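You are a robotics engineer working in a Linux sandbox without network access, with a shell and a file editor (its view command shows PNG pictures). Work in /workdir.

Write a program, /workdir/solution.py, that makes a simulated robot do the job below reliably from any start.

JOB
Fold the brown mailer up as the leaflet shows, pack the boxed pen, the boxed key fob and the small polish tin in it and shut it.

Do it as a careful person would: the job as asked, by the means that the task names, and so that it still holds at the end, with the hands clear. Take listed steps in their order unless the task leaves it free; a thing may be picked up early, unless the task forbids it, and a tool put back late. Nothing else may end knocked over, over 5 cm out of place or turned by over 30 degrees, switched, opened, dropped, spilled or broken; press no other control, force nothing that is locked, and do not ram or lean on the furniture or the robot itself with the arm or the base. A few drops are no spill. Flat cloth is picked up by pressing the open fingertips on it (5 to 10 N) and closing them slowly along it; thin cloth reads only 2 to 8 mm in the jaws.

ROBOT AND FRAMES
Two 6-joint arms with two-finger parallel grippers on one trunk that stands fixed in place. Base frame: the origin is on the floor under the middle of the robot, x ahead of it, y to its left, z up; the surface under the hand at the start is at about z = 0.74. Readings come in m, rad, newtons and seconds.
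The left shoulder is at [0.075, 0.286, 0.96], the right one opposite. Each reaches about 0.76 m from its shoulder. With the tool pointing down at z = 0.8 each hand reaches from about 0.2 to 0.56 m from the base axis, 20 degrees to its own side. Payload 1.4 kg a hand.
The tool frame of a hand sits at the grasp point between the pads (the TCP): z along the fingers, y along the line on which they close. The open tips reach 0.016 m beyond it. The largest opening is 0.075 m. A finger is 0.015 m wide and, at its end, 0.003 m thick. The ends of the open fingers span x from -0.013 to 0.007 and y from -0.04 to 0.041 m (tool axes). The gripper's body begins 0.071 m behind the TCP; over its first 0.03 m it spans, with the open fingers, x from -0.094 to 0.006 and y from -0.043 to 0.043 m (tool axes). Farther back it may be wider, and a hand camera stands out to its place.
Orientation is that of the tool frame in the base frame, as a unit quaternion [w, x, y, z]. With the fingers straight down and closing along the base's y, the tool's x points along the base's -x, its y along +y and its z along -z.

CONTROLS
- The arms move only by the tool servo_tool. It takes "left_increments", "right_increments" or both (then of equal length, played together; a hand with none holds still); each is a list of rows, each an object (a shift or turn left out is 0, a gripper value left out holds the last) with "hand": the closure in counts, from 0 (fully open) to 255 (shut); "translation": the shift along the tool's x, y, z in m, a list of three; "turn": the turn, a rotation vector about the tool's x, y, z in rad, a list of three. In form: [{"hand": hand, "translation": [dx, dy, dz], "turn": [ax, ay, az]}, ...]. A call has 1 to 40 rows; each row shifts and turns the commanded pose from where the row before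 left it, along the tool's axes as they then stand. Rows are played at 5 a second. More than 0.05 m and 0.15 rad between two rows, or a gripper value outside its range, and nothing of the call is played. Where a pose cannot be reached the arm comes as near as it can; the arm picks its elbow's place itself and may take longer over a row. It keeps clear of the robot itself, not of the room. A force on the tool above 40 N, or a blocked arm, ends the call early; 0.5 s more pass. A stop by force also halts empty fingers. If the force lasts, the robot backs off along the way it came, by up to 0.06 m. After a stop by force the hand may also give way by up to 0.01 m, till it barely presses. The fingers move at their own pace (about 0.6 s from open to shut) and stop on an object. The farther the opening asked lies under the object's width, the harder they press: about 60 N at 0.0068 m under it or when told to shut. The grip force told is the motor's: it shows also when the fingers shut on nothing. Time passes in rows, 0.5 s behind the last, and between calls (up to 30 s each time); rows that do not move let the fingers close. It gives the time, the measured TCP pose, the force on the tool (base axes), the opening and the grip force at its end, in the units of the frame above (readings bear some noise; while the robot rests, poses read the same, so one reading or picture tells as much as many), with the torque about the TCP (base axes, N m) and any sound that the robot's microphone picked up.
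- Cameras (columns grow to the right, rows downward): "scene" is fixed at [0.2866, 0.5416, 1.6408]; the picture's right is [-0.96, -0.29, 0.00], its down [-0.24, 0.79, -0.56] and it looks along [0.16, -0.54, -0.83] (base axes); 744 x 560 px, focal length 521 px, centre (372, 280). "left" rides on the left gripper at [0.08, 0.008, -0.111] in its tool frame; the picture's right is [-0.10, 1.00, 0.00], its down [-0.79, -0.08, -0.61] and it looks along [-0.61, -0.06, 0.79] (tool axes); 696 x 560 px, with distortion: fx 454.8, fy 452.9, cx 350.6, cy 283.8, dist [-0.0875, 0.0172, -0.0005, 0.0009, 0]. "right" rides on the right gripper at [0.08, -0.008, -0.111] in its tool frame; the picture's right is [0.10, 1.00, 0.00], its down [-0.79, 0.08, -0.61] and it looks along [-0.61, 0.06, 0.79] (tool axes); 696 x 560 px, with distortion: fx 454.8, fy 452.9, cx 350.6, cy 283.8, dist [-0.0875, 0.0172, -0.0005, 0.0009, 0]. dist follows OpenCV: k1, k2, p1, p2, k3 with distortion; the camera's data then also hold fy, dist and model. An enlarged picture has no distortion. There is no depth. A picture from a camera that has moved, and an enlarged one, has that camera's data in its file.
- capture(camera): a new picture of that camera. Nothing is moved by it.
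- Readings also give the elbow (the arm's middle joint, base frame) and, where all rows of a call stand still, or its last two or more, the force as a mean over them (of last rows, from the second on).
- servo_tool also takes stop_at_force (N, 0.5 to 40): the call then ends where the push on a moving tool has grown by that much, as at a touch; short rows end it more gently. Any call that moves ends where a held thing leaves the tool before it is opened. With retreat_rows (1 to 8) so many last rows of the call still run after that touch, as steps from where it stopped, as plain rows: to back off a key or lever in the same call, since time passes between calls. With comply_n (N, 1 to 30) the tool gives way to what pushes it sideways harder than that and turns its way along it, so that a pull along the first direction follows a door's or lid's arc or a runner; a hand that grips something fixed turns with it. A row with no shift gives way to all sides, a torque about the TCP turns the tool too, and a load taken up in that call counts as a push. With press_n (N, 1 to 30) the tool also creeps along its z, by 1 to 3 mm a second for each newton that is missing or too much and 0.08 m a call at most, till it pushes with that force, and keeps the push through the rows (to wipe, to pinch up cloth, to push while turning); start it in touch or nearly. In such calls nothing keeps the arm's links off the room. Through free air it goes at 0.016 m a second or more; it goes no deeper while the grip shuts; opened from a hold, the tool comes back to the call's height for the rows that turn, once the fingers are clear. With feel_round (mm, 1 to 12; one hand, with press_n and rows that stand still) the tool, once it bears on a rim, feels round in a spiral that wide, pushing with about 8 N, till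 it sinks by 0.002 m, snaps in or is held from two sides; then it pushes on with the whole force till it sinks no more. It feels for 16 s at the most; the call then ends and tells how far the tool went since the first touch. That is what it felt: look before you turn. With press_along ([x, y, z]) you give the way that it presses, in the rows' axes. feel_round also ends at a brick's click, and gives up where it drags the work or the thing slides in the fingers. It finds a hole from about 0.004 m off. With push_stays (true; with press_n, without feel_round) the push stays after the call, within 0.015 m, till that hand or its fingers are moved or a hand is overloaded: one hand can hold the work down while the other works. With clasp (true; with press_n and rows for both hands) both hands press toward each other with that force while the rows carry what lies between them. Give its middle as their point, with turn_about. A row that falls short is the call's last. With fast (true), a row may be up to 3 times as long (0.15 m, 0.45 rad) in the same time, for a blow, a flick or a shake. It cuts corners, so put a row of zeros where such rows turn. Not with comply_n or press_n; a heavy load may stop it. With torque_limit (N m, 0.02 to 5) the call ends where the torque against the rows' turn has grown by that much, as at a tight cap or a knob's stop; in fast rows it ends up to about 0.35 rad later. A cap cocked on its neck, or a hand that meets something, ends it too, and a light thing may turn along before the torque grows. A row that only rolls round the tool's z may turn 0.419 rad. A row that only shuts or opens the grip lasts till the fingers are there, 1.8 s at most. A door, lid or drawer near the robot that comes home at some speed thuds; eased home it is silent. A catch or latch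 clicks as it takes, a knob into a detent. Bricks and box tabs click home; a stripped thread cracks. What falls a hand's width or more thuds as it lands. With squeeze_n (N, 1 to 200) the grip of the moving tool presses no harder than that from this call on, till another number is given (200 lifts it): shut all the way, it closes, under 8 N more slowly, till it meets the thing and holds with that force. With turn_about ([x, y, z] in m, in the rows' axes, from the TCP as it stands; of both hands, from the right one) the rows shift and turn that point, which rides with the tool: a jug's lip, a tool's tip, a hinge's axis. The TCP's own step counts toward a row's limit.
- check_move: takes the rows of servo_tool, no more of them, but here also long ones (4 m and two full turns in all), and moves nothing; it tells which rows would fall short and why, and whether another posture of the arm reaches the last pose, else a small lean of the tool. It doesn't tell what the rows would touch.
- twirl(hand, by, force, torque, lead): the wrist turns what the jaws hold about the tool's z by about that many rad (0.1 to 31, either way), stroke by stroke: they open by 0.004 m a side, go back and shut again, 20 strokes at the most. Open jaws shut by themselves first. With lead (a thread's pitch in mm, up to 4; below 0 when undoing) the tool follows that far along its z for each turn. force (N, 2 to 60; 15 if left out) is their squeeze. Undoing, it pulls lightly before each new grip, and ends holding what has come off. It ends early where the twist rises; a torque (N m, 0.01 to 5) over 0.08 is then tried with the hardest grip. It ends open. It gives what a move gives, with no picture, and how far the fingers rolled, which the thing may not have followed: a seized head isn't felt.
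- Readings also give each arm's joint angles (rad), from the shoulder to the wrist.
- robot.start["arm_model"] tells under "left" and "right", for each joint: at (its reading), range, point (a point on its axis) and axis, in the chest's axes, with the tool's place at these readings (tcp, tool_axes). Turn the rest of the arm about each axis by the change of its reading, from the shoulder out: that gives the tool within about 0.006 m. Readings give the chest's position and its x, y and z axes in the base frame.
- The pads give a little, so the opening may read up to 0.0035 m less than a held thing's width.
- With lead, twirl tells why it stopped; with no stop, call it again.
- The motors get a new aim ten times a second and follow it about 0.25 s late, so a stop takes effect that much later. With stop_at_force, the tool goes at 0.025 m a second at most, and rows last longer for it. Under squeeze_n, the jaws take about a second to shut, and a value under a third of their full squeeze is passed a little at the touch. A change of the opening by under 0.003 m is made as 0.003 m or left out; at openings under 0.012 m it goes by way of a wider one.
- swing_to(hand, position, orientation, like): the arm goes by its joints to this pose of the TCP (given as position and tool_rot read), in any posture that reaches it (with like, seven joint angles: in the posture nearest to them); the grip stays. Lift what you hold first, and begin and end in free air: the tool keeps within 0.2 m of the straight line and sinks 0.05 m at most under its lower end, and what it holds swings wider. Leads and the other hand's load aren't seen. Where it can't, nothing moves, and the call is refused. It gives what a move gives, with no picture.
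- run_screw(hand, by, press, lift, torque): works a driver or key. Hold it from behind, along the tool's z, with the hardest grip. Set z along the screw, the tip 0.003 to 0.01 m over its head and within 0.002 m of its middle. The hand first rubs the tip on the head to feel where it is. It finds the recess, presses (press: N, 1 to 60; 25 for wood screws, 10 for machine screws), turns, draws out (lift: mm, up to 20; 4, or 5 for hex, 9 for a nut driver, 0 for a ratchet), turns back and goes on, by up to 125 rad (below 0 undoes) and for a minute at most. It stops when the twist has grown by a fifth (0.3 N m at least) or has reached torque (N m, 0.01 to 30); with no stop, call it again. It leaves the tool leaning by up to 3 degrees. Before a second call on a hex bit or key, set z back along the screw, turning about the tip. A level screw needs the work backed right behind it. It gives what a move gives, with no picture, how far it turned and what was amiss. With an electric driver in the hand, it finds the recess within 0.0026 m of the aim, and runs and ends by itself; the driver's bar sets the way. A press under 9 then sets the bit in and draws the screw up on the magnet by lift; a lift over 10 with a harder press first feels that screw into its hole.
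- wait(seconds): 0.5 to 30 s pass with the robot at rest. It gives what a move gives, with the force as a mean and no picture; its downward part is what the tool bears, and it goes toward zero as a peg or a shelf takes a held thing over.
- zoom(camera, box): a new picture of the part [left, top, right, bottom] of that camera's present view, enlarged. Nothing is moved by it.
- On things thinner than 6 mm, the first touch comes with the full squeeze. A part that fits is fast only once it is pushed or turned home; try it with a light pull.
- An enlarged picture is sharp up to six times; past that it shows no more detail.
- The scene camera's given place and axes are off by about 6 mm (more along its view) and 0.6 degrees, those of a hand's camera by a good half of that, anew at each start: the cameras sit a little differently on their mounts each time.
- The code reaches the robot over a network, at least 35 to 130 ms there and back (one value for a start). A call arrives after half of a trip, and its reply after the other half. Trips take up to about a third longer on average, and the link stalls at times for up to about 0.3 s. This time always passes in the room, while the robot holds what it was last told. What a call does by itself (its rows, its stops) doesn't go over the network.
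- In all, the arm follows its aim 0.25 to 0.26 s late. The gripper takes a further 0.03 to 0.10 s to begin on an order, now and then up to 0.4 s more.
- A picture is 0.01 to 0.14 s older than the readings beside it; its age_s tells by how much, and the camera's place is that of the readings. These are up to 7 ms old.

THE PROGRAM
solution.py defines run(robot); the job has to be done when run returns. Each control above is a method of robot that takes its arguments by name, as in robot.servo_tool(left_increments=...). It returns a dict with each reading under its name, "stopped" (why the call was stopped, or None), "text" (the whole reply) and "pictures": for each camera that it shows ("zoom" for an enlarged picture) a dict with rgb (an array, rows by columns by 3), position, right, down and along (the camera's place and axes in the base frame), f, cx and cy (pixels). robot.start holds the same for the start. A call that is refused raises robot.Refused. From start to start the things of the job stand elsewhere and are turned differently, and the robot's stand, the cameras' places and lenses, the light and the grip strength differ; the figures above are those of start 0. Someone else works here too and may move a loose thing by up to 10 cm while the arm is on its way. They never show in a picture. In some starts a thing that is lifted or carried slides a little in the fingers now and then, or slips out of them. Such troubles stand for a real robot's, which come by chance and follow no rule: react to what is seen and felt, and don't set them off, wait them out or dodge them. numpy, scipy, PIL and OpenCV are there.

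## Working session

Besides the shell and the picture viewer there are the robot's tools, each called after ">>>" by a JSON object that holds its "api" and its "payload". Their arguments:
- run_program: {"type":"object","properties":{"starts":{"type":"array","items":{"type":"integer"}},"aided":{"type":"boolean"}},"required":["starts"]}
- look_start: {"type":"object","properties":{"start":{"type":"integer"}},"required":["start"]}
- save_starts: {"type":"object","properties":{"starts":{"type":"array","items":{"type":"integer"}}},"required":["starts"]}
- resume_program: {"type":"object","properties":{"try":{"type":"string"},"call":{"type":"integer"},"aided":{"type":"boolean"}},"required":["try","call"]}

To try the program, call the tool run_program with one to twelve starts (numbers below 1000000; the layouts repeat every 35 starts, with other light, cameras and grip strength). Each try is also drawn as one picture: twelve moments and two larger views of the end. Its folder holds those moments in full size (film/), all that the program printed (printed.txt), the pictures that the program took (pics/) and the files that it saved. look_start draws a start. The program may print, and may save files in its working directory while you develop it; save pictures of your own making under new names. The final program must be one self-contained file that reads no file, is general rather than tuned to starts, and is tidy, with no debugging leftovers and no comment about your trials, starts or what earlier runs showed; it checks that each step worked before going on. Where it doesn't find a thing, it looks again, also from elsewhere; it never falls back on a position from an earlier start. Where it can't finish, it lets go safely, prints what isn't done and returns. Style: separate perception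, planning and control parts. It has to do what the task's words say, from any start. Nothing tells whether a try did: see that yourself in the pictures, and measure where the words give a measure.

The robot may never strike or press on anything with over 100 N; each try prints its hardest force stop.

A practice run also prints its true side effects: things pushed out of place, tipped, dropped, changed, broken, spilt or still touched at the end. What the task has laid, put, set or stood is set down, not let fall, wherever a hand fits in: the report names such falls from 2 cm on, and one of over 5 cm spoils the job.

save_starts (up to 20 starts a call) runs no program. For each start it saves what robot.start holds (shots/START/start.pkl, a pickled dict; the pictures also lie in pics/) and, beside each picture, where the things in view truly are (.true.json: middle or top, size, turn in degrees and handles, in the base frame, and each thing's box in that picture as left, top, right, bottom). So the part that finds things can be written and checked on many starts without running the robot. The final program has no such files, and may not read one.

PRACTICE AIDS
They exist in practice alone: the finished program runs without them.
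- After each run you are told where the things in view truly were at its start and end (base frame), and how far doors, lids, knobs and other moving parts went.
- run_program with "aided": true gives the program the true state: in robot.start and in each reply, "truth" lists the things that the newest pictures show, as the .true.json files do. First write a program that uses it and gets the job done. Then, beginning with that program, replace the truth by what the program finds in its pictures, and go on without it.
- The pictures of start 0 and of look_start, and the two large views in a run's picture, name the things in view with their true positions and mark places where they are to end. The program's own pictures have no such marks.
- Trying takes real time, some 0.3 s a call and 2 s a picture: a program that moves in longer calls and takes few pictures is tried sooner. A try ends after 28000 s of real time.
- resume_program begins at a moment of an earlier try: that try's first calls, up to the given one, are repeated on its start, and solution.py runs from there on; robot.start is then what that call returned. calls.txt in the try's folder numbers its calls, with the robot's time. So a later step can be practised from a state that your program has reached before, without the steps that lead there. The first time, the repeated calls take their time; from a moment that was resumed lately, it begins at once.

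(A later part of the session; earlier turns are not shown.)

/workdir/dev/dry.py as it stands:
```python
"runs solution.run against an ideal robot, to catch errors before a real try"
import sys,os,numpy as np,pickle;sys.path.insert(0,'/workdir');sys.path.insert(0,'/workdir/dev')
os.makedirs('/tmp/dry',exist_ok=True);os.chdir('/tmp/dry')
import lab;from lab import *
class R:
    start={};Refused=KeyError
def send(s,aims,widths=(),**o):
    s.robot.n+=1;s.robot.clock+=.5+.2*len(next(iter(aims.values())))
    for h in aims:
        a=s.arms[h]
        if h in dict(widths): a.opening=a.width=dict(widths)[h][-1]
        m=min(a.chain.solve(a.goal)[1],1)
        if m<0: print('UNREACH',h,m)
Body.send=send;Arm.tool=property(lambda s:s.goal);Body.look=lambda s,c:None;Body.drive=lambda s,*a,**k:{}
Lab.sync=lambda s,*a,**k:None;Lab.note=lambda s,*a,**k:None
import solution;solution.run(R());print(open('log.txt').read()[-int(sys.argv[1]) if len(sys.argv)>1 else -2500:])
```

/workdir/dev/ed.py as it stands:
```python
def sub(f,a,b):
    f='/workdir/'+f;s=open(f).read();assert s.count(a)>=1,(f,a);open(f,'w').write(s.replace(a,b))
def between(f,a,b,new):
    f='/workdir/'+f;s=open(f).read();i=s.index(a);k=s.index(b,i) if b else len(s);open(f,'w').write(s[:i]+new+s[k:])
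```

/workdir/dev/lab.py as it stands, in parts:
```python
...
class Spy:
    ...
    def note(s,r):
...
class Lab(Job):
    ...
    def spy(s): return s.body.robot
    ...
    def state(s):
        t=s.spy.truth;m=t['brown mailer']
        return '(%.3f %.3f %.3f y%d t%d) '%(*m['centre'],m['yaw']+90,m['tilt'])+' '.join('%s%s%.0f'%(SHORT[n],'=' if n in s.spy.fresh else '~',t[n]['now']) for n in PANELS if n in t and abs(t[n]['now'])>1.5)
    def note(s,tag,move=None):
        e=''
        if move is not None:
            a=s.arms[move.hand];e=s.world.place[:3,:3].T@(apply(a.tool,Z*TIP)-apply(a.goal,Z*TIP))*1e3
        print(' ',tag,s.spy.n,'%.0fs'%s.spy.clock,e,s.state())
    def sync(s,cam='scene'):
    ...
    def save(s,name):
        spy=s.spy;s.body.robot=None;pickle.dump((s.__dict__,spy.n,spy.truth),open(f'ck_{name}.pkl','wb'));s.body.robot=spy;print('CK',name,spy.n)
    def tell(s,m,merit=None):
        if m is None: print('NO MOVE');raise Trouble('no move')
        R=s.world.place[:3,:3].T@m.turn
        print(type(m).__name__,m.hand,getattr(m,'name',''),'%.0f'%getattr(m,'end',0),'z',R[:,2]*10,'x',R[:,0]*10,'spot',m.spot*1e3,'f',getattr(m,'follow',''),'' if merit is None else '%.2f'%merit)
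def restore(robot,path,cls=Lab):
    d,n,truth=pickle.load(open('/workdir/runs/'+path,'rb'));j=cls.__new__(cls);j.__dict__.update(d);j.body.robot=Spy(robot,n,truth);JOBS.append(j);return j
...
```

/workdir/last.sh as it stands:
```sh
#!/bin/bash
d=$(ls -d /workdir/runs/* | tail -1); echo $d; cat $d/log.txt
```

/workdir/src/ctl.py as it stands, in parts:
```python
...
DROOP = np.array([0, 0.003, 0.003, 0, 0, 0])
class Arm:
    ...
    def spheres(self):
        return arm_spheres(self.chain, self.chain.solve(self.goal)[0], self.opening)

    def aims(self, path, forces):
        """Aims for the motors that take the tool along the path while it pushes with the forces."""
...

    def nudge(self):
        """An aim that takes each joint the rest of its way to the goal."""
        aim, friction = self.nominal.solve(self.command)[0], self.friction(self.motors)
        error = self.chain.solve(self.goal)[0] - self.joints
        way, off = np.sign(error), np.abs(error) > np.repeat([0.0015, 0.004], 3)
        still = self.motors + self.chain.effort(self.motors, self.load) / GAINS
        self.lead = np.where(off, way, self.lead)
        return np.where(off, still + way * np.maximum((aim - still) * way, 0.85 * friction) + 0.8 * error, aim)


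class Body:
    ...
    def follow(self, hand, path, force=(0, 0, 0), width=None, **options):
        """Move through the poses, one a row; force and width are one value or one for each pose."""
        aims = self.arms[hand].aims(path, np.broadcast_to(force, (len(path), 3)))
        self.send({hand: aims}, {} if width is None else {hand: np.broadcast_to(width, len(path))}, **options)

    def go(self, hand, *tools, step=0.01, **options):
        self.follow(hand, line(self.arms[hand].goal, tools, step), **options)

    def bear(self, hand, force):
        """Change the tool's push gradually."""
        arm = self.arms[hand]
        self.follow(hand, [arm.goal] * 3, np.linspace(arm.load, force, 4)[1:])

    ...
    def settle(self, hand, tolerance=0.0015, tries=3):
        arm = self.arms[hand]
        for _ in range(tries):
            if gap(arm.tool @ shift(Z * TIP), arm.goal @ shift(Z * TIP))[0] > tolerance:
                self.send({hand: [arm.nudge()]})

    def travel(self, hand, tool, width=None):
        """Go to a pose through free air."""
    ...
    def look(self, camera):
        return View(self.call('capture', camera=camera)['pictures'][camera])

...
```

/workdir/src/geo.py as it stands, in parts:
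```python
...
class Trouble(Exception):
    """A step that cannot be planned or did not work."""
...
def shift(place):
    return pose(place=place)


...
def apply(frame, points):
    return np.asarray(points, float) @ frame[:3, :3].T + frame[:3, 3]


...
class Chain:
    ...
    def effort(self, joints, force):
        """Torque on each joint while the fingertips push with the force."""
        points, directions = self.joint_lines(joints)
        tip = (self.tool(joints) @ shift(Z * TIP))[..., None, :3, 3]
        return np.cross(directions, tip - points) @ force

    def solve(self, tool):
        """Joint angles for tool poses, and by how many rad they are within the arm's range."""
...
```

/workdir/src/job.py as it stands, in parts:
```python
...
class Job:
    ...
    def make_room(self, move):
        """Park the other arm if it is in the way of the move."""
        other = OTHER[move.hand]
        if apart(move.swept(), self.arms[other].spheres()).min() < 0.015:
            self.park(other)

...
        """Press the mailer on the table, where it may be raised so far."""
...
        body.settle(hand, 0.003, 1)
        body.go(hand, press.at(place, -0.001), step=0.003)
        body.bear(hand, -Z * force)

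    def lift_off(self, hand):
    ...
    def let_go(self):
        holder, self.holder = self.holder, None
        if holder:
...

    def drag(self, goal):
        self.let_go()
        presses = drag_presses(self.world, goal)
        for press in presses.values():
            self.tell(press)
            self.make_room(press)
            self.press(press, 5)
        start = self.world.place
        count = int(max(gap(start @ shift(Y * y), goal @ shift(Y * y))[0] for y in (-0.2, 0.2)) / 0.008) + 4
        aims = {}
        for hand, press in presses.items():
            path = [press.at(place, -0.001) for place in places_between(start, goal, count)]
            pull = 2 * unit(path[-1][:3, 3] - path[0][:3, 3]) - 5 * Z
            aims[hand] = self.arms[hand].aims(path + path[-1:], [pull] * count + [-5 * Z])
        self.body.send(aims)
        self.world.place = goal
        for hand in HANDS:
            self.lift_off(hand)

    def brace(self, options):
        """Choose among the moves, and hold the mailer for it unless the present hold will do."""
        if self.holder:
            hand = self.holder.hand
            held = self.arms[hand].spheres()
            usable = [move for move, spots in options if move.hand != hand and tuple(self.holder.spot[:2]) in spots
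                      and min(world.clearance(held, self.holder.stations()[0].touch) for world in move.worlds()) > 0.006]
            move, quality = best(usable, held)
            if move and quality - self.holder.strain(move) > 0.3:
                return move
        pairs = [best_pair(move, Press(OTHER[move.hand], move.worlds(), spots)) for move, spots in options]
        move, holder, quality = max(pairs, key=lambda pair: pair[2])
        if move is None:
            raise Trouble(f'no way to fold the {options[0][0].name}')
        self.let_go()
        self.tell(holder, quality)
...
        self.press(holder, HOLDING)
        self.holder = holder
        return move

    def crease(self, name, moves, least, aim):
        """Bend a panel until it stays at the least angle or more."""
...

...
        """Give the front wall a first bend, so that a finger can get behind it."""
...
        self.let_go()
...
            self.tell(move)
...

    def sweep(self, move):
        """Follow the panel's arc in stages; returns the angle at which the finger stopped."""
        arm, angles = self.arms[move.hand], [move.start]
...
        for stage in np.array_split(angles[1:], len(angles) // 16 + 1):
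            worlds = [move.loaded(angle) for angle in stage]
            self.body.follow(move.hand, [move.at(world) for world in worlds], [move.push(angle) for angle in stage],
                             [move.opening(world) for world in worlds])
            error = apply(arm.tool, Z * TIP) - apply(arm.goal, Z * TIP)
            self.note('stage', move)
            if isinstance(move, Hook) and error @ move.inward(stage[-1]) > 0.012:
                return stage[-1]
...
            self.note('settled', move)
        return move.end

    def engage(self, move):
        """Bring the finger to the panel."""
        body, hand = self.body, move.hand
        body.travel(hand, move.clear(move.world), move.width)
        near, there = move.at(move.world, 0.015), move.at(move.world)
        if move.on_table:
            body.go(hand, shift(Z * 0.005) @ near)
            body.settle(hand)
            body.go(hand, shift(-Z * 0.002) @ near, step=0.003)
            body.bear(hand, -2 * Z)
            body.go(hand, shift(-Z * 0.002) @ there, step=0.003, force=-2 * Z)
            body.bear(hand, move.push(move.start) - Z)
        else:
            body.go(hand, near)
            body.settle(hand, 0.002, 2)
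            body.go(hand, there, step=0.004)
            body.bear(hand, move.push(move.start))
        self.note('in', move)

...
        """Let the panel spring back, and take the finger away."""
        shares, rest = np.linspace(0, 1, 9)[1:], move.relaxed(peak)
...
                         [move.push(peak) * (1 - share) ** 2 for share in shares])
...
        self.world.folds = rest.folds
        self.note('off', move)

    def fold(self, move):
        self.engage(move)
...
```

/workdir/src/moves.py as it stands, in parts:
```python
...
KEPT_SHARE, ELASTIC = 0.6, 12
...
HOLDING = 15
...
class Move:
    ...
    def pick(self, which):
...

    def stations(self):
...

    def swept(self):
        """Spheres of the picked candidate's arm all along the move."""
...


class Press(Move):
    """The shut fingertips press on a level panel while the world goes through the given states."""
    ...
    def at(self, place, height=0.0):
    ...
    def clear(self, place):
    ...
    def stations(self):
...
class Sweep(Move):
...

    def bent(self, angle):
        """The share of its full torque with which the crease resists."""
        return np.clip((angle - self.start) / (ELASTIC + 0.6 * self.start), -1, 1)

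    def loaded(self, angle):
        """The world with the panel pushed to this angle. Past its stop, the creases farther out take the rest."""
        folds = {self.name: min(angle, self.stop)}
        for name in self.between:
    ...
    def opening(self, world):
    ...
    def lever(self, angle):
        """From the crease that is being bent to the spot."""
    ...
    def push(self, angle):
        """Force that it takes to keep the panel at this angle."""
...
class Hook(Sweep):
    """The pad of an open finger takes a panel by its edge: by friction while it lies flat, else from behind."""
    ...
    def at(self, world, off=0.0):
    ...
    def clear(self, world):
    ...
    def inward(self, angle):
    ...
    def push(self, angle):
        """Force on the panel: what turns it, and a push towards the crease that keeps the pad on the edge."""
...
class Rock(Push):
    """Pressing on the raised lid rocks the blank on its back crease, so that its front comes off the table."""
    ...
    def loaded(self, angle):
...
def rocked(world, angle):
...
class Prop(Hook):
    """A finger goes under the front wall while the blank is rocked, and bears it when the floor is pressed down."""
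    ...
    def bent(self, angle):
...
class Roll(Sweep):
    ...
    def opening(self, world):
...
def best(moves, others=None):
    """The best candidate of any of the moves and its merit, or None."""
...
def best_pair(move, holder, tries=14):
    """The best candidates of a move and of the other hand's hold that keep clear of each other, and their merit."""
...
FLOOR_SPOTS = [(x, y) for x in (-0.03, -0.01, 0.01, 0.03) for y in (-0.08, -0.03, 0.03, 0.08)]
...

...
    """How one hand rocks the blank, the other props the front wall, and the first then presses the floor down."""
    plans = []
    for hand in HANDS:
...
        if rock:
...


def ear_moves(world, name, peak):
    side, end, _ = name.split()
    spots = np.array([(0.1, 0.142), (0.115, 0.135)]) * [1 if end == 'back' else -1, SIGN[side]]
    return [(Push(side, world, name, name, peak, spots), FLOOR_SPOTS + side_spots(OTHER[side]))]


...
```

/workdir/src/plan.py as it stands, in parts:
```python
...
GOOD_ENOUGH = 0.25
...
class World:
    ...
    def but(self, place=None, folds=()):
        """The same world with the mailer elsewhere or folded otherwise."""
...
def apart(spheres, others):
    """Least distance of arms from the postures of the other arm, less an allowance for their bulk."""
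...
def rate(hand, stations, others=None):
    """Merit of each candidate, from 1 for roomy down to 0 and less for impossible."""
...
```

```bash
cd /workdir; python3 - <<'E'
import sys;sys.path.insert(0,'dev')
from ed import *
sub('src/moves.py',"""def ear_moves(""","""def rocking_moves(world):
    \"\"\"How one hand rocks the blank, the other props the front wall, and the first then presses the floor down.\"\"\"
    plans = []
    for hand in HANDS:
        rock, quality = best([Rock(hand, world.but())])
        if rock:
            prop = Prop(OTHER[hand], rock)
            prop = prop.pick(rate(prop.hand, prop.stations()[:1], rock.swept()) > GOOD_ENOUGH)
            spots = [(x, y) for x, y in FLOOR_SPOTS if abs(x) < 0.02]
            prop, holder, score = best_pair(prop, Press(hand, prop.worlds(), spots))
            plans += [(min(quality + 0.5, score), rock, prop, holder)] if prop else []
    if not plans:
        raise Trouble('no way to get under the front wall')
    return max(plans, key=lambda plan: plan[0])[1:]


def ear_moves(""")
sub('src/job.py',"""    def press(self, press, force):
        body, hand, place = self.body, press.hand, self.world.place
        self.make_room(press)
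        body.travel(hand, press.clear(place), 0)
        body.go(hand, press.at(place, 0.006))
        body.settle(hand, 0.003, 1)
        body.go(hand, press.at(place, -0.001), step=0.003)
        body.bear(hand, -Z * force)
""","""    def press(self, press, force, raised=0.0):
        \"\"\"Press the mailer on the table, where it may be raised so far.\"\"\"
        body, hand, place = self.body, press.hand, press.worlds[0].place
        body.travel(hand, shift(Z * raised) @ press.clear(place), 0)
        body.go(hand, press.at(place, raised + 0.006))
        body.settle(hand, 0.003, 1)
        body.go(hand, press.at(place, -0.001), step=0.003)
        body.bear(hand, -Z * force)
""")
sub('src/job.py',"""            self.tell(press)
            self.press(press, 5)""","""            self.tell(press)
            self.make_room(press)
            self.press(press, 5)""")
sub('src/job.py',"""        self.tell(holder, quality)
        self.press(holder, HOLDING)""","""        self.tell(holder, quality)
        self.make_room(holder)
        self.press(holder, HOLDING)""")
between('src/job.py',"    def sweep(self, move):","    def engage(","""    def prop_front(self):
        \"\"\"Give the front wall a first bend, so that a finger can get behind it.\"\"\"
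        body, world, level = self.body, self.world, self.world.place
        self.let_go()
        rock, prop, holder = rocking_moves(world)
        for move in (rock, prop, holder):
            self.tell(move)
        self.make_room(rock)
        self.engage(rock)
        self.sweep(rock)
        world.place = prop.lifted.place
        body.travel(prop.hand, prop.clear(prop.world), prop.width)
        body.go(prop.hand, prop.at(prop.world, 0.015), prop.at(prop.world))
        body.settle(prop.hand)
        self.note('under', prop)
        self.withdraw(rock, rock.end)
        world.place = rocked(rock.world, 10).place
        self.press(holder, HOLDING, 0.015)
        world.place, self.holder = level, holder
        self.note('pressed', prop)
        body.bear(prop.hand, prop.push(prop.start))
        self.withdraw(prop, self.sweep(prop))

    def sweep(self, move):
        \"\"\"Follow the panel's arc in stages; returns the angle at which the finger stopped.\"\"\"
        arm, angles = self.arms[move.hand], [move.start]
        while (left := abs(move.end - angles[-1])) > 1e-6:
            angles.append(angles[-1] + move.way * min(0.008 / np.linalg.norm(move.lever(angles[-1])) / DEG, 6, left))
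        for stage in np.array_split(angles[1:], len(angles) // 16 + 1):
            worlds = [move.loaded(angle) for angle in stage]
            self.body.follow(move.hand, [move.at(world) for world in worlds], [move.push(angle) for angle in stage],
                             [move.opening(world) for world in worlds])
            error = apply(arm.tool, Z * TIP) - apply(arm.goal, Z * TIP)
            self.note('stage', move)
            if isinstance(move, Hook) and error @ move.inward(stage[-1]) > 0.012:
                return stage[-1]
        if move.end > 100:
            self.body.settle(move.hand, 0.003, 2)
            self.note('settled', move)
        return move.end

""")
between('src/job.py',"    def fold(self, move):",None,"""    def withdraw(self, move, peak):
        \"\"\"Let the panel spring back, and take the finger away.\"\"\"
        shares, rest = np.linspace(0, 1, 9)[1:], move.relaxed(peak)
        self.body.follow(move.hand, [move.at(move.relaxed(peak, share)) for share in shares],
                         [move.push(peak) * (1 - share) ** 2 for share in shares])
        self.body.go(move.hand, move.at(rest, 0.016), move.clear(rest))
        self.world.folds = rest.folds
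        self.note('off', move)

    def fold(self, move):
        self.engage(move)
        self.withdraw(move, self.sweep(move))
""")
sub('src/moves.py',"""    def bent(self, angle):
        return 1

""","""    def bent(self, angle):
        return 1

    def relaxed(self, angle, share=1):
        return self.loaded(angle + share * (KEPT_SHARE * (angle - ELASTIC) - angle))

""")
E
cat > solution.py <<'E'
import sys; sys.path.insert(0,'/workdir/dev')
from lab import *
@quiet
def run(robot):
    j=restore(robot,'032_start17/ck_b30.pkl');w=j.world;b=j.body
    j.prop_front();j.sync('right');j.note('propped');j.save('prop')
    j.crease('back wall',wall_moves,72,85);j.save('back')
    j.crease('front wall',wall_moves,80,85);j.save('front')
E
python3 dev/dry.py
```

```text
Rock left back wall 12 z [ 3.  -0.8 -9.5] x [-0.3 10.  -0.9] spot [160.  20.   3.] f 0.0 
Prop right front wall 42 z [ 5.7 -0.  -8.2] x [ -0. -10.   0.] spot [-131.5  -75.     0. ] f 0 
Press left  0 z [  0.   0. -10.] x [-7.1 -7.   0. ] spot [ 10. -80.   3.] f  
CK prop 124
Press right  0 z [ 1.1  4.1 -9.1] x [-1.5  9.1  3.9] spot [ -20. -145.    3.] f  0.42
Hook left back wall 154 z [ 0.2 -7.3 -6.8] x [-3.7  6.3 -6.9] spot [234.5 119.5   0. ] f 0.0 
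CK back 141
Press left  0 z [ 1.1 -4.1 -9.1] x [ 1.3  9.1 -3.9] spot [10. 80.  3.] f  0.58
Hook right front wall 90 z [ 4.7  3.4 -8.1] x [ 1.7 -9.4 -3. ] spot [-131.5  -75.     0. ] f 0.15 
Press right  0 z [ 1.1  4.1 -9.1] x [-9.3  3.7  0.6] spot [  20. -165.    3.] f  0.75
Hook left front wall 154 z [ 2.6 -0.  -9.7] x [-0. 10. -0.] spot [-131.5  -40.     0. ] f 0.0 
CK front 168
real 21
```

>>> {"api": "resume_program", "payload": {"try": "runs/032_start17", "call": 107, "aided": true}}

```text
start 17: the program ran to its end; ended at 402 s after 116 calls; force stops 1, the hardest at 40 N; side effects: none; picture: runs/042_start17/film.png
truly, at the start (base frame, m): brown mailer middle [0.341, 0.09, 0.741], turned -69.0 degrees; boxed pen middle [0.413, -0.265, 0.766], turned -139.0 degrees; brown mailer inside top [0.345, 0.092, 0.743], turned -69.0 degrees; boxed key fob middle [0.37, -0.329, 0.766], turned -139.0 degrees; small polish tin middle [0.29, -0.226, 0.766], turned -139.0 degrees; brown mailer front wall middle [0.251, 0.055, 0.741], turned to 0.0 degrees (shut 90.0, open 0.0); order board middle [0.365, -0.267, 0.749], turned -139.0 degrees; brown mailer right front ear middle [0.299, -0.064, 0.741], turned to -0.0 degrees (shut 90.0, open 0.0); brown mailer right outer wall middle [0.392, -0.039, 0.741], turned to 0.0 degrees (shut 90.0, open 0.0); brown mailer left front ear middle [0.206, 0.174, 0.741], turned to -0.0 degrees (shut 90.0, open 0.0); brown mailer right inner wall middle [0.42, -0.111, 0.741], turned to 0.0 degrees (shut 90.0, open 0.0); brown mailer right wall top middle [0.406, -0.076, 0.741], turned to 0.0 degrees (shut 90.0, open 0.0); brown mailer back wall middle [0.432, 0.125, 0.741], turned to -0.0 degrees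 (shut 90.0, open 0.0); brown mailer left outer wall middle [0.291, 0.219, 0.741], turned to 0.0 degrees (shut 90.0, open 0.0); brown mailer right back ear middle [0.477, 0.006, 0.741], turned to 0.0 degrees (shut 90.0, open 0.0); brown mailer left wall top middle [0.276, 0.256, 0.741], turned to 0.0 degrees (shut 90.0, open 0.0)
truly, at the end (base frame, m): brown mailer middle [0.439, 0.145, 0.741], turned -94.0 degrees; boxed pen middle [0.413, -0.265, 0.766], turned -139.0 degrees; brown mailer inside top [0.443, 0.145, 0.743], turned -94.0 degrees; boxed key fob middle [0.37, -0.329, 0.766], turned -139.0 degrees; brown mailer right outer wall middle [0.431, 0.007, 0.742], turned to 0.4 degrees (shut 90.0, open 0.0); brown mailer left front ear middle [0.352, 0.279, 0.747], turned to -0.3 degrees (shut 90.0, open 0.0); brown mailer right back ear middle [0.503, 0.014, 0.774], turned to -0.9 degrees (shut 90.0, open 0.0); brown mailer front wall middle [0.343, 0.151, 0.747], turned to 9.2 degrees (shut 90.0, open 0.0); brown mailer right wall top middle [0.429, -0.032, 0.742], turned to 0.3 degrees (shut 90.0, open 0.0); brown mailer right front ear middle [0.337, 0.024, 0.747], turned to 0.7 degrees (shut 90.0, open 0.0); brown mailer back wall middle [0.511, 0.141, 0.776], turned to 73.4 degrees (shut 90.0, open 0.0); brown mailer left outer wall middle [0.448, 0.284, 0.742], turned to 0.4 degrees (shut 90.0, open 0.0); brown mailer right inner wall middle [0.426, -0.07, 0.743], turned to 0.1 degrees (shut 90.0, open 0.0); brown mailer left wall top middle [0.45, 0.323, 0.742], turned to -0.0 degrees (shut 90.0, open 0.0); brown mailer right lid wing middle [0.521, 0.021, 0.869], turned to -0.1 degrees (shut 90.0, open 0.0); brown mailer left back ear middle [0.519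, 0.268, 0.774], turned to -0.9 degrees (shut 90.0, open 0.0)
truly, parts that move: brown mailer front wall turns from 90 (shut) to 0 (open) degrees: 0 at the start, 0 to 27.2 on the way, 9.2 at the end; brown mailer right front ear turns from 90 (shut) to 0 (open) degrees: -0 at the start, -0 to 0.7 on the way, 0.7 at the end; brown mailer right outer wall turns from 90 (shut) to 0 (open) degrees: 0 at the start, 0 to 1.4 on the way, 0.4 at the end; brown mailer left front ear turns from 90 (shut) to 0 (open) degrees: -0 at the start, -0.3 to -0 on the way, -0.3 at the end; brown mailer right inner wall turns from 90 (shut) to 0 (open) degrees: 0 at the start, 0 to 0.1 on the way, 0.1 at the end; brown mailer right wall top turns from 90 (shut) to 0 (open) degrees: 0 at the start, 0 to 0.3 on the way, 0.3 at the end; brown mailer back wall turns from 90 (shut) to 0 (open) degrees: -0 at the start, -0 to 92.7 on the way, 73.4 at the end; brown mailer left outer wall turns from 90 (shut) to 0 (open) degrees: 0 at the start, 0 to 0.4 on the way, 0.4 at the end
EXC Trouble('stopped in row 9 (right hand): the force on the tool passed its limit at 40 N (the readings are from after the stop); the commanded pose is now the measured one')
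```

```bash
cd /workdir; ./last.sh | cut -c1-150
```

```text
/workdir/runs/042_start17
Rock left back wall 12 z [ 3.  -0.8 -9.5] x [-0.3 10.  -0.9] spot [160.  20.   3.] f 0.0 
Prop right front wall 42 z [ 5.7 -0.  -8.2] x [ -0. -10.   0.] spot [-131.5  -75.     0. ] f 0 
Press left  0 z [  0.   0. -10.] x [-7.1 -7.   0. ] spot [ 10. -80.   3.] f  
  in 113 218s [-0.7  1.1  3. ] (0.404 0.140 0.742 y15 t0) BW=29
  stage 114 220s [0.1 1.2 1.9] (0.407 0.141 0.761 y15 t18) BW=29
  under 119 228s [0.5 1.7 1.3] (0.407 0.141 0.761 y15 t18) BW=29
  off 121 232s [-1.8  4.1 -4.6] (0.407 0.141 0.761 y15 t18) BW=29
  pressed 126 244s [-4.8  1.  -8.9] (0.403 0.140 0.741 y15 t0) FW=19 BW=29
  stage 128 246s [-11.5   0.  -15.4] (0.403 0.140 0.741 y15 t0) FW=27 BW=29
  off 130 250s [-1.   0.7 -3.5] (0.403 0.140 0.741 y15 t0) FW=10 BW=29
  propped 132 250s  (0.403 0.140 0.741 y15 t0) FW=10 BW=29
CK prop 132
Press right  0 z [ 1.1  4.1 -9.1] x [-1.5  9.1  3.9] spot [ -20. -145.    3.] f  0.42
Hook left back wall 154 z [ 0.2 -7.3 -6.8] x [-3.7  6.3 -6.9] spot [234.5 119.5   0. ] f 0.0 
  in 145 283s [ 5.2  3.3 -0.2] (0.403 0.140 0.741 y15 t0) FW=10 BW=28
  stage 146 286s [ 1.9  1.5 -1.6] (0.403 0.140 0.743 y15 t1) FW=10 BW=63 L=3 LLWg=5
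  stage 147 290s [ 2.   1.7 -0.5] (0.403 0.140 0.744 y15 t1) FW=10 BW=93 L=5 LLWg=6
  stage 148 293s [ 2.9  4.1 -1.5] (0.403 0.140 0.742 y15 t0) FW~10 BW~125 L=5 LLWg=6
  stage 149 296s [9.1 2.1 3.5] (0.403 0.140 0.742 y15 t0) FW~10 BW~140 L=25 LBE=-6 LLWg=13 RBE=-6
  settled 151 297s [ 4.7  2.2 -1.7] (0.403 0.140 0.742 y15 t0) FW=10 BW~141 L=27 LBE~-8 LLWg=13 RBE=-10
  off 153 302s [0.1 1.8 3.1] (0.403 0.140 0.741 y15 t0) FW=10 BW=77 L=11
CK back 155
Press right  0 z [ 2.6  5.5 -7.9] x [-9.6  0.5 -2.8] spot [-10. -80.   3.] f  0.67
Hook left front wall 90 z [ 3.4  0.  -9.4] x [ 0. 10.  0.] spot [-131.5   40.     0. ] f 0.3 
  in 168 328s [-13.    1.3   0.8] (0.403 0.140 0.741 y15 t0) FW=10 BW=77 L=11
  stage 169 332s [12.5 -3.5  3.9] (0.411 0.143 0.741 y11 t0) FW=8 BW=76 L=10
  off 171 336s [ 1.6 -1.9  0.9] (0.411 0.143 0.741 y11 t0) FW=8 BW=76 L=10
Hook left front wall 90 z [ 3.4 -0.  -9.4] x [ 0. 10. -0.] spot [-131.5   75.     0. ] f 0.3 
  in 180 345s [-13.8   2.2   0.7] (0.411 0.143 0.741 y11 t0) FW=8 BW=76 L=10
  stage 181 348s [16.2 -3.2  4.6] (0.418 0.144 0.741 y7 t0) FW=8 BW=75 L~11
  off 183 352s [ 2.2 -0.4  0.4] (0.418 0.144 0.741 y7 t0) FW=8 BW=75 L=10
Hook left front wall 90 z [ 3.4  0.  -9.4] x [-0. 10.  0.] spot [-131.5   75.     0. ] f 0.3 
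  in 194 363s [-13.4   1.8   0.7] (0.418 0.144 0.741 y7 t0) FW=8 BW=75 L=10
  stage 195 366s [15.1 -4.2  4.8] (0.425 0.145 0.741 y4 t0) FW=8 BW=74 L~9
  off 197 370s [ 2.6 -0.1  0.7] (0.425 0.145 0.741 y4 t0) FW=8 BW=74 L=10
Hook left front wall 90 z [ 3.4 -0.  -9.4] x [-0. 10. -0.] spot [-131.5   75.     0. ] f 0.3 
  in 208 381s [-13.3   2.7   0.8] (0.425 0.145 0.741 y4 t0) FW=8 BW=74 L=10
  stage 209 385s [16.  -2.4  4.6] (0.432 0.145 0.741 y0 t0) FW=9 BW=74 L~12
  off 211 388s [ 3.4 -1.   0.2] (0.432 0.145 0.741 y0 t0) FW=9 BW=74 L=10
Hook left front wall 90 z [ 3.4  0.  -9.4] x [ 0. 10.  0.] spot [-131.5   75.     0. ] f 0.3 
  in 221 399s [-13.8   1.1   0.7] (0.432 0.145 0.741 y0 t0) FW=9 BW=74 L=10
CK fail 223
 line 176, in sweep
    self.body.follow(move.hand, [move.at(world) for world in worlds], [move.push(angle) for angle in stage],
    ~~~~~~~~~~~~~~~~^^^^^^^^^^^^^^^^^^^^^^^^^^^^^^^^^^^^^^^^^^^^^^^^^^^^^^^^^^^^^^^^^^^^^^^^^^^^^^^^^^^^^^^^
                     [move.opening(world) for world in worlds])
                     ^^^^^^^^^^^^^^^^^^^^^^^^^^^^^^^^^^^^^^^^^^
  File "/workdir/src/ctl.py", line 146, in follow
    self.send({hand: aims}, {} if width is None else {hand: np.broadcast_to(width, len(path))}, **options)
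    ~~~~~~~~~^^^^^^^^^^^^^^^^^^^^^^^^^^^^^^^^^^^^^^^^^^^^^^^^^^^^^^^^^^^^^^^^^^^^^^^^^^^^^^^^^^^^^^^^^^^^^
  File "/workdir/src/ctl.py", line 124, in send
    raise Trouble(reply['stopped'] or short[0])
geo.Trouble: stopped in row 9 (right hand): the force on the tool passed its limit at 40 N (the readings are from after the stop); the commanded pose 

real 179
```

```bash
cd /workdir; ls runs/042_start17/pics | grep png | sed -n 1,400p | tr '\n' ' ' | cut -c1-1500; echo; sed -n '124,131p;164,170p' runs/042_start17/calls.txt | cut -c1-220
```

```text
138_scene.png 165_right.png 166_scene.png 190_left.png 191_scene.png 209_left.png 210_scene.png 221_left.png 222_scene.png 235_left.png 236_scene.png 249_left.png 250_scene.png 

124 240.5 s servo_tool
125 242.7 s servo_tool
126 243.8 s servo_tool
127 245.0 s servo_tool
128 246.3 s servo_tool
129 248.5 s servo_tool
130 250.3 s servo_tool
131 250.3 s capture
164 323.1 s servo_tool
165 324.3 s servo_tool
166 325.4 s servo_tool
167 327.0 s servo_tool
168 328.2 s servo_tool
169 331.7 s servo_tool
170 333.9 s servo_tool
```

View /workdir/runs/042_start17/film.png

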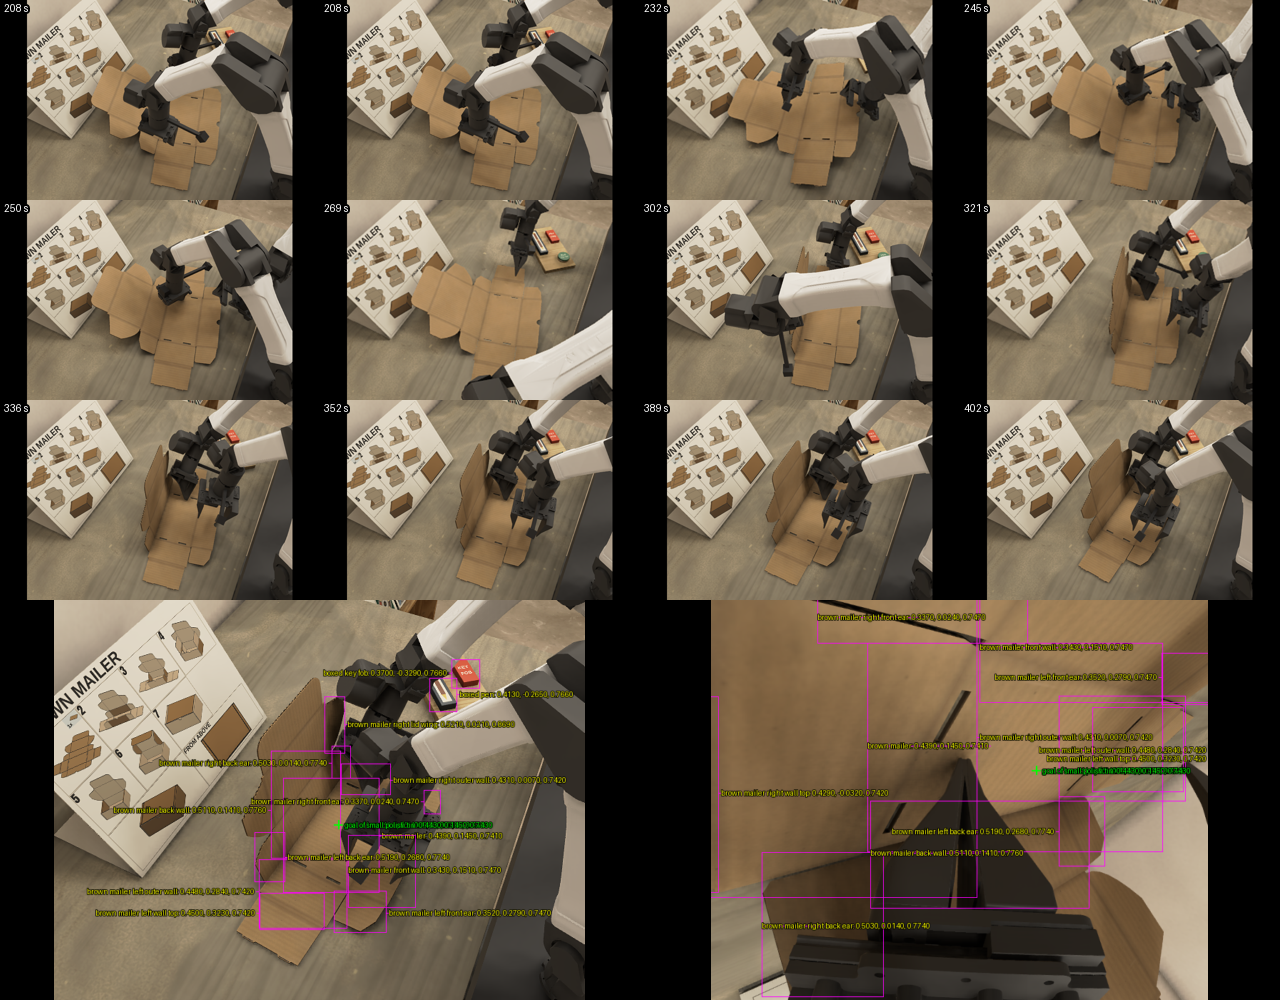

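```bash
cd /workdir; python3 - <<'E'
import sys;sys.path.insert(0,'dev')
from ed import *
sub('src/ctl.py',"""    def nudge(self):""","""    def felt(self):
        \"\"\"The force with which the fingertips push, from how far the moving joints trail their aims.\"\"\"
        friction = self.friction(self.motors)
        trailing = self.nominal.solve(self.command)[0] + DROOP - self.motors - self.slack * friction
        yielding = self.chain.effort(self.motors, np.eye(3)) / GAINS[:, None]
        return np.linalg.lstsq(yielding / friction[:, None], trailing / friction, rcond=None)[0]

    def nudge(self):""")
sub('dev/lab.py',"""        print(' ',tag,s.spy.n,'%.0fs'%s.spy.clock,e,s.state())""","""            e='%s F%s ff%s'%(e,s.world.place[:3,:3].T@a.felt(),s.world.place[:3,:3].T@a.load)
        print(' ',tag,s.spy.n,'%.0fs'%s.spy.clock,e,s.state())""")
E
cat > solution.py <<'E'
import sys; sys.path.insert(0,'/workdir/dev')
from lab import *
@quiet
def run(robot):
    j=restore(robot,'042_start17/ck_prop.pkl');w=j.world;b=j.body;h='right';a=j.arms[h]
    m=Hook(h,w,'front wall','front wall',90,[(-.1315,-.075)],(-1,0))
    m,q=best([m.pick(np.abs(m.turn[:,:,2]@w.place[:3,0]-.34)<.03)],j.arms['left'].spheres());j.tell(m,q)
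    m.depth=.008;m.preload=1.5
    b.travel(h,m.clear(w),OPEN)
    there=m.at(w);near=shift(-w.place[:3,0]*.012+Z*.002)@there
    b.go(h,near);b.settle(h);j.note('near',m)
    b.go(h,there,step=.004);j.note('there',m);b.bear(h,m.push(m.start));j.note('in',m)
    for A in np.arange(14,60,8):
        angs=[A-2,A,A+2]
        b.follow(h,[m.at(m.loaded(x)) for x in angs],[m.push(x) for x in angs]);j.note('a%d'%(A+2),m)
    b.look(h)
E
python3 dev/dry.py
```

```text
EXC Trouble('no move')
NO MOVE
CK fail 132
  File "/workdir/dev/lab.py", line 74, in g
    try: f(robot)
         ~^^^^^^^
  File "/workdir/solution.py", line 7, in run
    m,q=best([m.pick(np.abs(m.turn[:,:,2]@w.place[:3,0]-.34)<.03)],j.arms['left'].spheres());j.tell(m,q)
                                                                                             ~~~~~~^^^^^
  File "/workdir/dev/lab.py", line 65, in tell
    if m is None: print('NO MOVE');raise Trouble('no move')
                                   ^^^^^^^^^^^^^^^^^^^^^^^^
geo.Trouble: no move

real 0
```

>>> {"api": "resume_program", "payload": {"try": "runs/042_start17", "call": 132, "aided": true}}

```text
start 17: the program ran to its end; ended at 250 s after 0 calls; force stops 0; side effects: mb box is still touched; picture: runs/043_start17/film.png
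truly, at the start (base frame, m): brown mailer middle [0.341, 0.09, 0.741], turned -69.0 degrees; boxed pen middle [0.413, -0.265, 0.766], turned -139.0 degrees; brown mailer inside top [0.345, 0.092, 0.743], turned -69.0 degrees; boxed key fob middle [0.37, -0.329, 0.766], turned -139.0 degrees; small polish tin middle [0.29, -0.226, 0.766], turned -139.0 degrees; brown mailer front wall middle [0.251, 0.055, 0.741], turned to 0.0 degrees (shut 90.0, open 0.0); order board middle [0.365, -0.267, 0.749], turned -139.0 degrees; brown mailer right front ear middle [0.299, -0.064, 0.741], turned to -0.0 degrees (shut 90.0, open 0.0); brown mailer right outer wall middle [0.392, -0.039, 0.741], turned to 0.0 degrees (shut 90.0, open 0.0); brown mailer left front ear middle [0.206, 0.174, 0.741], turned to -0.0 degrees (shut 90.0, open 0.0); brown mailer right inner wall middle [0.42, -0.111, 0.741], turned to 0.0 degrees (shut 90.0, open 0.0); brown mailer right wall top middle [0.406, -0.076, 0.741], turned to 0.0 degrees (shut 90.0, open 0.0); brown mailer back wall middle [0.432, 0.125, 0.741], turned to -0.0 degrees (shut 90.0, open 0.0); brown mailer left outer wall middle [0.291, 0.219, 0.741], turned to 0.0 degrees (shut 90.0, open 0.0); brown mailer right back ear middle [0.477, 0.006, 0.741], turned to 0.0 degrees (shut 90.0, open 0.0); brown mailer left wall top middle [0.276, 0.256, 0.741], turned to 0.0 degrees (shut 90.0, open 0.0)
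truly, at the end (base frame, m): brown mailer middle [0.403, 0.14, 0.741], turned -75.0 degrees; boxed pen middle [0.413, -0.265, 0.766], turned -139.0 degrees; brown mailer inside top [0.407, 0.141, 0.743], turned -75.0 degrees; brown mailer right outer wall middle [0.439, 0.006, 0.742], turned to 0.5 degrees (shut 90.0, open 0.0); brown mailer right front ear middle [0.344, -0.007, 0.748], turned to 0.0 degrees (shut 90.0, open 0.0); brown mailer right back ear middle [0.524, 0.04, 0.758], turned to 0.0 degrees (shut 90.0, open 0.0); brown mailer front wall middle [0.31, 0.116, 0.748], turned to 10.1 degrees (shut 90.0, open 0.0); brown mailer right wall top middle [0.448, -0.032, 0.742], turned to 0.1 degrees (shut 90.0, open 0.0); brown mailer back wall middle [0.493, 0.164, 0.759], turned to 28.9 degrees (shut 90.0, open 0.0); brown mailer right inner wall middle [0.458, -0.069, 0.743], turned to -0.0 degrees (shut 90.0, open 0.0); brown mailer right lid wing middle [0.604, 0.07, 0.805], turned to -0.1 degrees (shut 90.0, open 0.0); brown mailer lid middle [0.574, 0.185, 0.805], turned to -0.2 degrees (shut 90.0, open 0.0); brown mailer left front ear middle [0.279, 0.24, 0.748], turned to 0.0 degrees (shut 90.0, open 0.0); brown mailer left outer wall middle [0.368, 0.275, 0.742], turned to 0.0 degrees (shut 90.0, open 0.0); brown mailer left back ear middle [0.46, 0.287, 0.758], turned to -0.0 degrees (shut 90.0, open 0.0); brown mailer left wall top middle [0.359, 0.312, 0.742], turned to 0.1 degrees (shut 90.0, open 0.0)
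truly, parts that move: brown mailer front wall turns from 90 (shut) to 0 (open) degrees: 0 at the start, 0 to 27.2 on the way, 10.1 at the end; brown mailer right front ear turns from 90 (shut) to 0 (open) degrees: -0 at the start, -0 to -0 on the way, 0 at the end; brown mailer right outer wall turns from 90 (shut) to 0 (open) degrees: 0 at the start, 0 to 0.5 on the way, 0.5 at the end; brown mailer left front ear turns from 90 (shut) to 0 (open) degrees: -0 at the start, -0 to -0 on the way, 0 at the end; brown mailer right inner wall turns from 90 (shut) to 0 (open) degrees: 0 at the start, 0 to 0 on the way, -0 at the end; brown mailer right wall top turns from 90 (shut) to 0 (open) degrees: 0 at the start, 0 to 0.1 on the way, 0.1 at the end; brown mailer back wall turns from 90 (shut) to 0 (open) degrees: -0 at the start, -0 to 29 on the way, 28.9 at the end; brown mailer left outer wall turns from 90 (shut) to 0 (open) degrees: 0 at the start, 0 to 0 on the way, 0 at the end
EXC Trouble('no move')
```

```bash
cd /workdir; ./last.sh | cut -c1-150
```

```text
/workdir/runs/043_start17
NO MOVE
CK fail 132
  File "/workdir/dev/lab.py", line 74, in g
    try: f(robot)
         ~^^^^^^^
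  File "solution.py", line 7, in run
    m,q=best([m.pick(np.abs(m.turn[:,:,2]@w.place[:3,0]-.34)<.03)],j.arms['left'].spheres());j.tell(m,q)
                                                                                             ~~~~~~^^^^^
  File "/workdir/dev/lab.py", line 65, in tell
    if m is None: print('NO MOVE');raise Trouble('no move')
                                   ^^^^^^^^^^^^^^^^^^^^^^^^
geo.Trouble: no move

real 0
```

```bash
cd /workdir; python3 - <<'E'
import sys;sys.path.insert(0,'dev')
from ed import *
sub('solution.py',"'front wall',90,","'front wall',50,")
sub('solution.py',"np.arange(14,60,8)","np.arange(14,50,8)")
sub('solution.py',",j.arms['left'].spheres())",")")
sub('solution.py',"    m.depth=.008","    print(apart(m.swept(),j.arms['left'].spheres()))\n    m.depth=.008")
E
sed -i 's/print(apart(m.swept(),j.arms\[.left.\].spheres()))/print(apart(m.swept(),j.arms["left"].spheres())*1e3)/' solution.py
python3 dev/dry.py
```

```text
Hook right front wall 50 z [ 3.4  0.  -9.4] x [ -0. -10.  -0.] spot [-131.5  -75.     0. ] f 0.5 0.86
[ 22.3   2.  -22.4  36.1  28.4]
real 0
```

```bash
cd /workdir; sed -i 's/    print(apart(m.swept/    m.follow=0;print(apart(m.swept/' solution.py; python3 dev/dry.py
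```

```text
Hook right front wall 50 z [ 3.4  0.  -9.4] x [ -0. -10.  -0.] spot [-131.5  -75.     0. ] f 0.5 0.86
[22.3 15.6  2.7 36.1 33.4]
real 0
```

>>> {"api": "resume_program", "payload": {"try": "runs/042_start17", "call": 132, "aided": true}}

```text
start 17: the program ran to its end; ended at 264 s after 13 calls; force stops 0; side effects: mb box is still touched; mb box front is still touched; picture: runs/044_start17/film.png
truly, at the start (base frame, m): brown mailer middle [0.341, 0.09, 0.741], turned -69.0 degrees; boxed pen middle [0.413, -0.265, 0.766], turned -139.0 degrees; brown mailer inside top [0.345, 0.092, 0.743], turned -69.0 degrees; boxed key fob middle [0.37, -0.329, 0.766], turned -139.0 degrees; small polish tin middle [0.29, -0.226, 0.766], turned -139.0 degrees; brown mailer front wall middle [0.251, 0.055, 0.741], turned to 0.0 degrees (shut 90.0, open 0.0); order board middle [0.365, -0.267, 0.749], turned -139.0 degrees; brown mailer right front ear middle [0.299, -0.064, 0.741], turned to -0.0 degrees (shut 90.0, open 0.0); brown mailer right outer wall middle [0.392, -0.039, 0.741], turned to 0.0 degrees (shut 90.0, open 0.0); brown mailer left front ear middle [0.206, 0.174, 0.741], turned to -0.0 degrees (shut 90.0, open 0.0); brown mailer right inner wall middle [0.42, -0.111, 0.741], turned to 0.0 degrees (shut 90.0, open 0.0); brown mailer right wall top middle [0.406, -0.076, 0.741], turned to 0.0 degrees (shut 90.0, open 0.0); brown mailer back wall middle [0.432, 0.125, 0.741], turned to -0.0 degrees (shut 90.0, open 0.0); brown mailer left outer wall middle [0.291, 0.219, 0.741], turned to 0.0 degrees (shut 90.0, open 0.0); brown mailer right back ear middle [0.477, 0.006, 0.741], turned to 0.0 degrees (shut 90.0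, open 0.0); brown mailer left wall top middle [0.276, 0.256, 0.741], turned to 0.0 degrees (shut 90.0, open 0.0)
truly, at the end (base frame, m): brown mailer middle [0.403, 0.14, 0.741], turned -75.0 degrees; boxed pen middle [0.413, -0.265, 0.766], turned -139.0 degrees; brown mailer inside top [0.407, 0.141, 0.743], turned -75.0 degrees; brown mailer right front ear middle [0.346, -0.007, 0.756], turned to 0.0 degrees (shut 90.0, open 0.0); brown mailer right outer wall middle [0.439, 0.006, 0.742], turned to 0.5 degrees (shut 90.0, open 0.0); brown mailer front wall middle [0.313, 0.117, 0.756], turned to 24.4 degrees (shut 90.0, open 0.0); brown mailer right back ear middle [0.524, 0.04, 0.758], turned to 0.0 degrees (shut 90.0, open 0.0); brown mailer right wall top middle [0.448, -0.032, 0.742], turned to 0.1 degrees (shut 90.0, open 0.0); brown mailer back wall middle [0.493, 0.164, 0.759], turned to 28.9 degrees (shut 90.0, open 0.0); brown mailer right inner wall middle [0.458, -0.069, 0.743], turned to -0.0 degrees (shut 90.0, open 0.0); brown mailer right lid wing middle [0.604, 0.07, 0.805], turned to -0.1 degrees (shut 90.0, open 0.0); brown mailer lid middle [0.574, 0.185, 0.805], turned to -0.2 degrees (shut 90.0, open 0.0); brown mailer left front ear middle [0.282, 0.24, 0.756], turned to 0.0 degrees (shut 90.0, open 0.0); brown mailer left outer wall middle [0.368, 0.275, 0.742], turned to -0.0 degrees (shut 90.0, open 0.0); brown mailer left back ear middle [0.46, 0.287, 0.758], turned to -0.0 degrees (shut 90.0, open 0.0); brown mailer left wall top middle [0.359, 0.312, 0.742], turned to 0.1 degrees (shut 90.0, open 0.0)
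truly, parts that move: brown mailer front wall turns from 90 (shut) to 0 (open) degrees: 0 at the start, 0 to 24.4 on the way, 24.4 at the end; brown mailer right front ear turns from 90 (shut) to 0 (open) degrees: -0 at the start, -0 to -0 on the way, 0 at the end; brown mailer right outer wall turns from 90 (shut) to 0 (open) degrees: 0 at the start, 0 to 0.5 on the way, 0.5 at the end; brown mailer left front ear turns from 90 (shut) to 0 (open) degrees: -0 at the start, -0 to -0 on the way, 0 at the end; brown mailer right inner wall turns from 90 (shut) to 0 (open) degrees: 0 at the start, 0 to 0 on the way, -0 at the end; brown mailer right wall top turns from 90 (shut) to 0 (open) degrees: 0 at the start, 0 to 0.1 on the way, 0.1 at the end; brown mailer back wall turns from 90 (shut) to 0 (open) degrees: -0 at the start, -0 to 28.9 on the way, 28.9 at the end; brown mailer left outer wall turns from 90 (shut) to 0 (open) degrees: 0 at the start, 0 to 0 on the way, -0 at the end
EXC Trouble('swing_to was refused: it found no way there; nothing moved')
```

```bash
cd /workdir; ./last.sh | cut -c1-150
```

```text
/workdir/runs/044_start17
Hook right front wall 50 z [ 3.4  0.  -9.4] x [ -0. -10.  -0.] spot [-131.5  -75.     0. ] f 0.5 0.86
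[22.3 15.6  2.7 36.1 33.4]
  near 137 255s [1.  2.7 0.2] F[ 0.8 -1.  -2.1] ff[0. 0. 0.] (0.403 0.140 0.741 y15 t0) FW=10 BW=29
  there 138 257s [-0.8  2.4  3.3] F[ 0.9 -0.2 -1.3] ff[0. 0. 0.] (0.403 0.140 0.741 y15 t0) FW=10 BW=29
  in 139 258s [-0.6  2.   2.2] F[ 2.1 -0.1 -0.8] ff[ 1.4  0.  -0.2] (0.403 0.140 0.741 y15 t0) FW=10 BW=29
  a16 140 259s [-1.3  1.6 -5.8] F[ 1.2 -0.2  1.1] ff[ 1.3 -0.   0.2] (0.403 0.140 0.741 y15 t0) FW=13 BW=29
  a24 141 260s [-3.2  1.3 -8.1] F[ 1.5 -0.3  1.6] ff[ 1.4 -0.   0.8] (0.403 0.140 0.741 y15 t0) FW=18 BW=29
  a32 142 261s [-6.2  0.8 -9.2] F[ 1.6 -0.5  2.7] ff[1.4 0.  1.1] (0.403 0.140 0.741 y15 t0) FW=23 BW=29
  a40 143 263s [-11.5   0.7 -15.5] F[ 1.4 -1.3  2.3] ff[ 1.3 -0.   1.1] (0.403 0.140 0.741 y15 t0) FW=24 BW=29
CK fail 145
  File "/workdir/src/ctl.py", line 146, in regain
    self.drive('swing_to', hand=hand, position=arm.command[:3, 3].tolist(), orientation=[w, x, y, z])
    ~~~~~~~~~~^^^^^^^^^^^^^^^^^^^^^^^^^^^^^^^^^^^^^^^^^^^^^^^^^^^^^^^^^^^^^^^^^^^^^^^^^^^^^^^^^^^^^^^
  File "/workdir/src/ctl.py", line 103, in drive
    reply = self.call(name, **arguments)
  File "/workdir/src/ctl.py", line 100, in call
    raise Trouble(f'{name} was refused: {refusal}') from refusal
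geo.Trouble: swing_to was refused: it found no way there; nothing moved

real 14
```

```bash
cd /workdir; tail -4 runs/044_start17/calls.txt; cat runs/044_start17/printed.txt | head; ls runs/044_start17 runs/044_start17/film
```

```text
141 260.3 s servo_tool
142 261.4 s servo_tool
143 262.6 s servo_tool
144 263.6 s servo_tool
EXC Trouble('swing_to was refused: it found no way there; nothing moved')
runs/044_start17:
calls.txt
ck_fail.pkl
film
film.png
log.txt
pics
printed.txt
solution.py

runs/044_start17/film:
00_250s.png
01_250s.png
02_250s.png
03_250s.png
04_250s.png
05_250s.png
06_264s.png
07_264s.png
08_264s.png
09_264s.png
10_264s.png
11_264s.png
```

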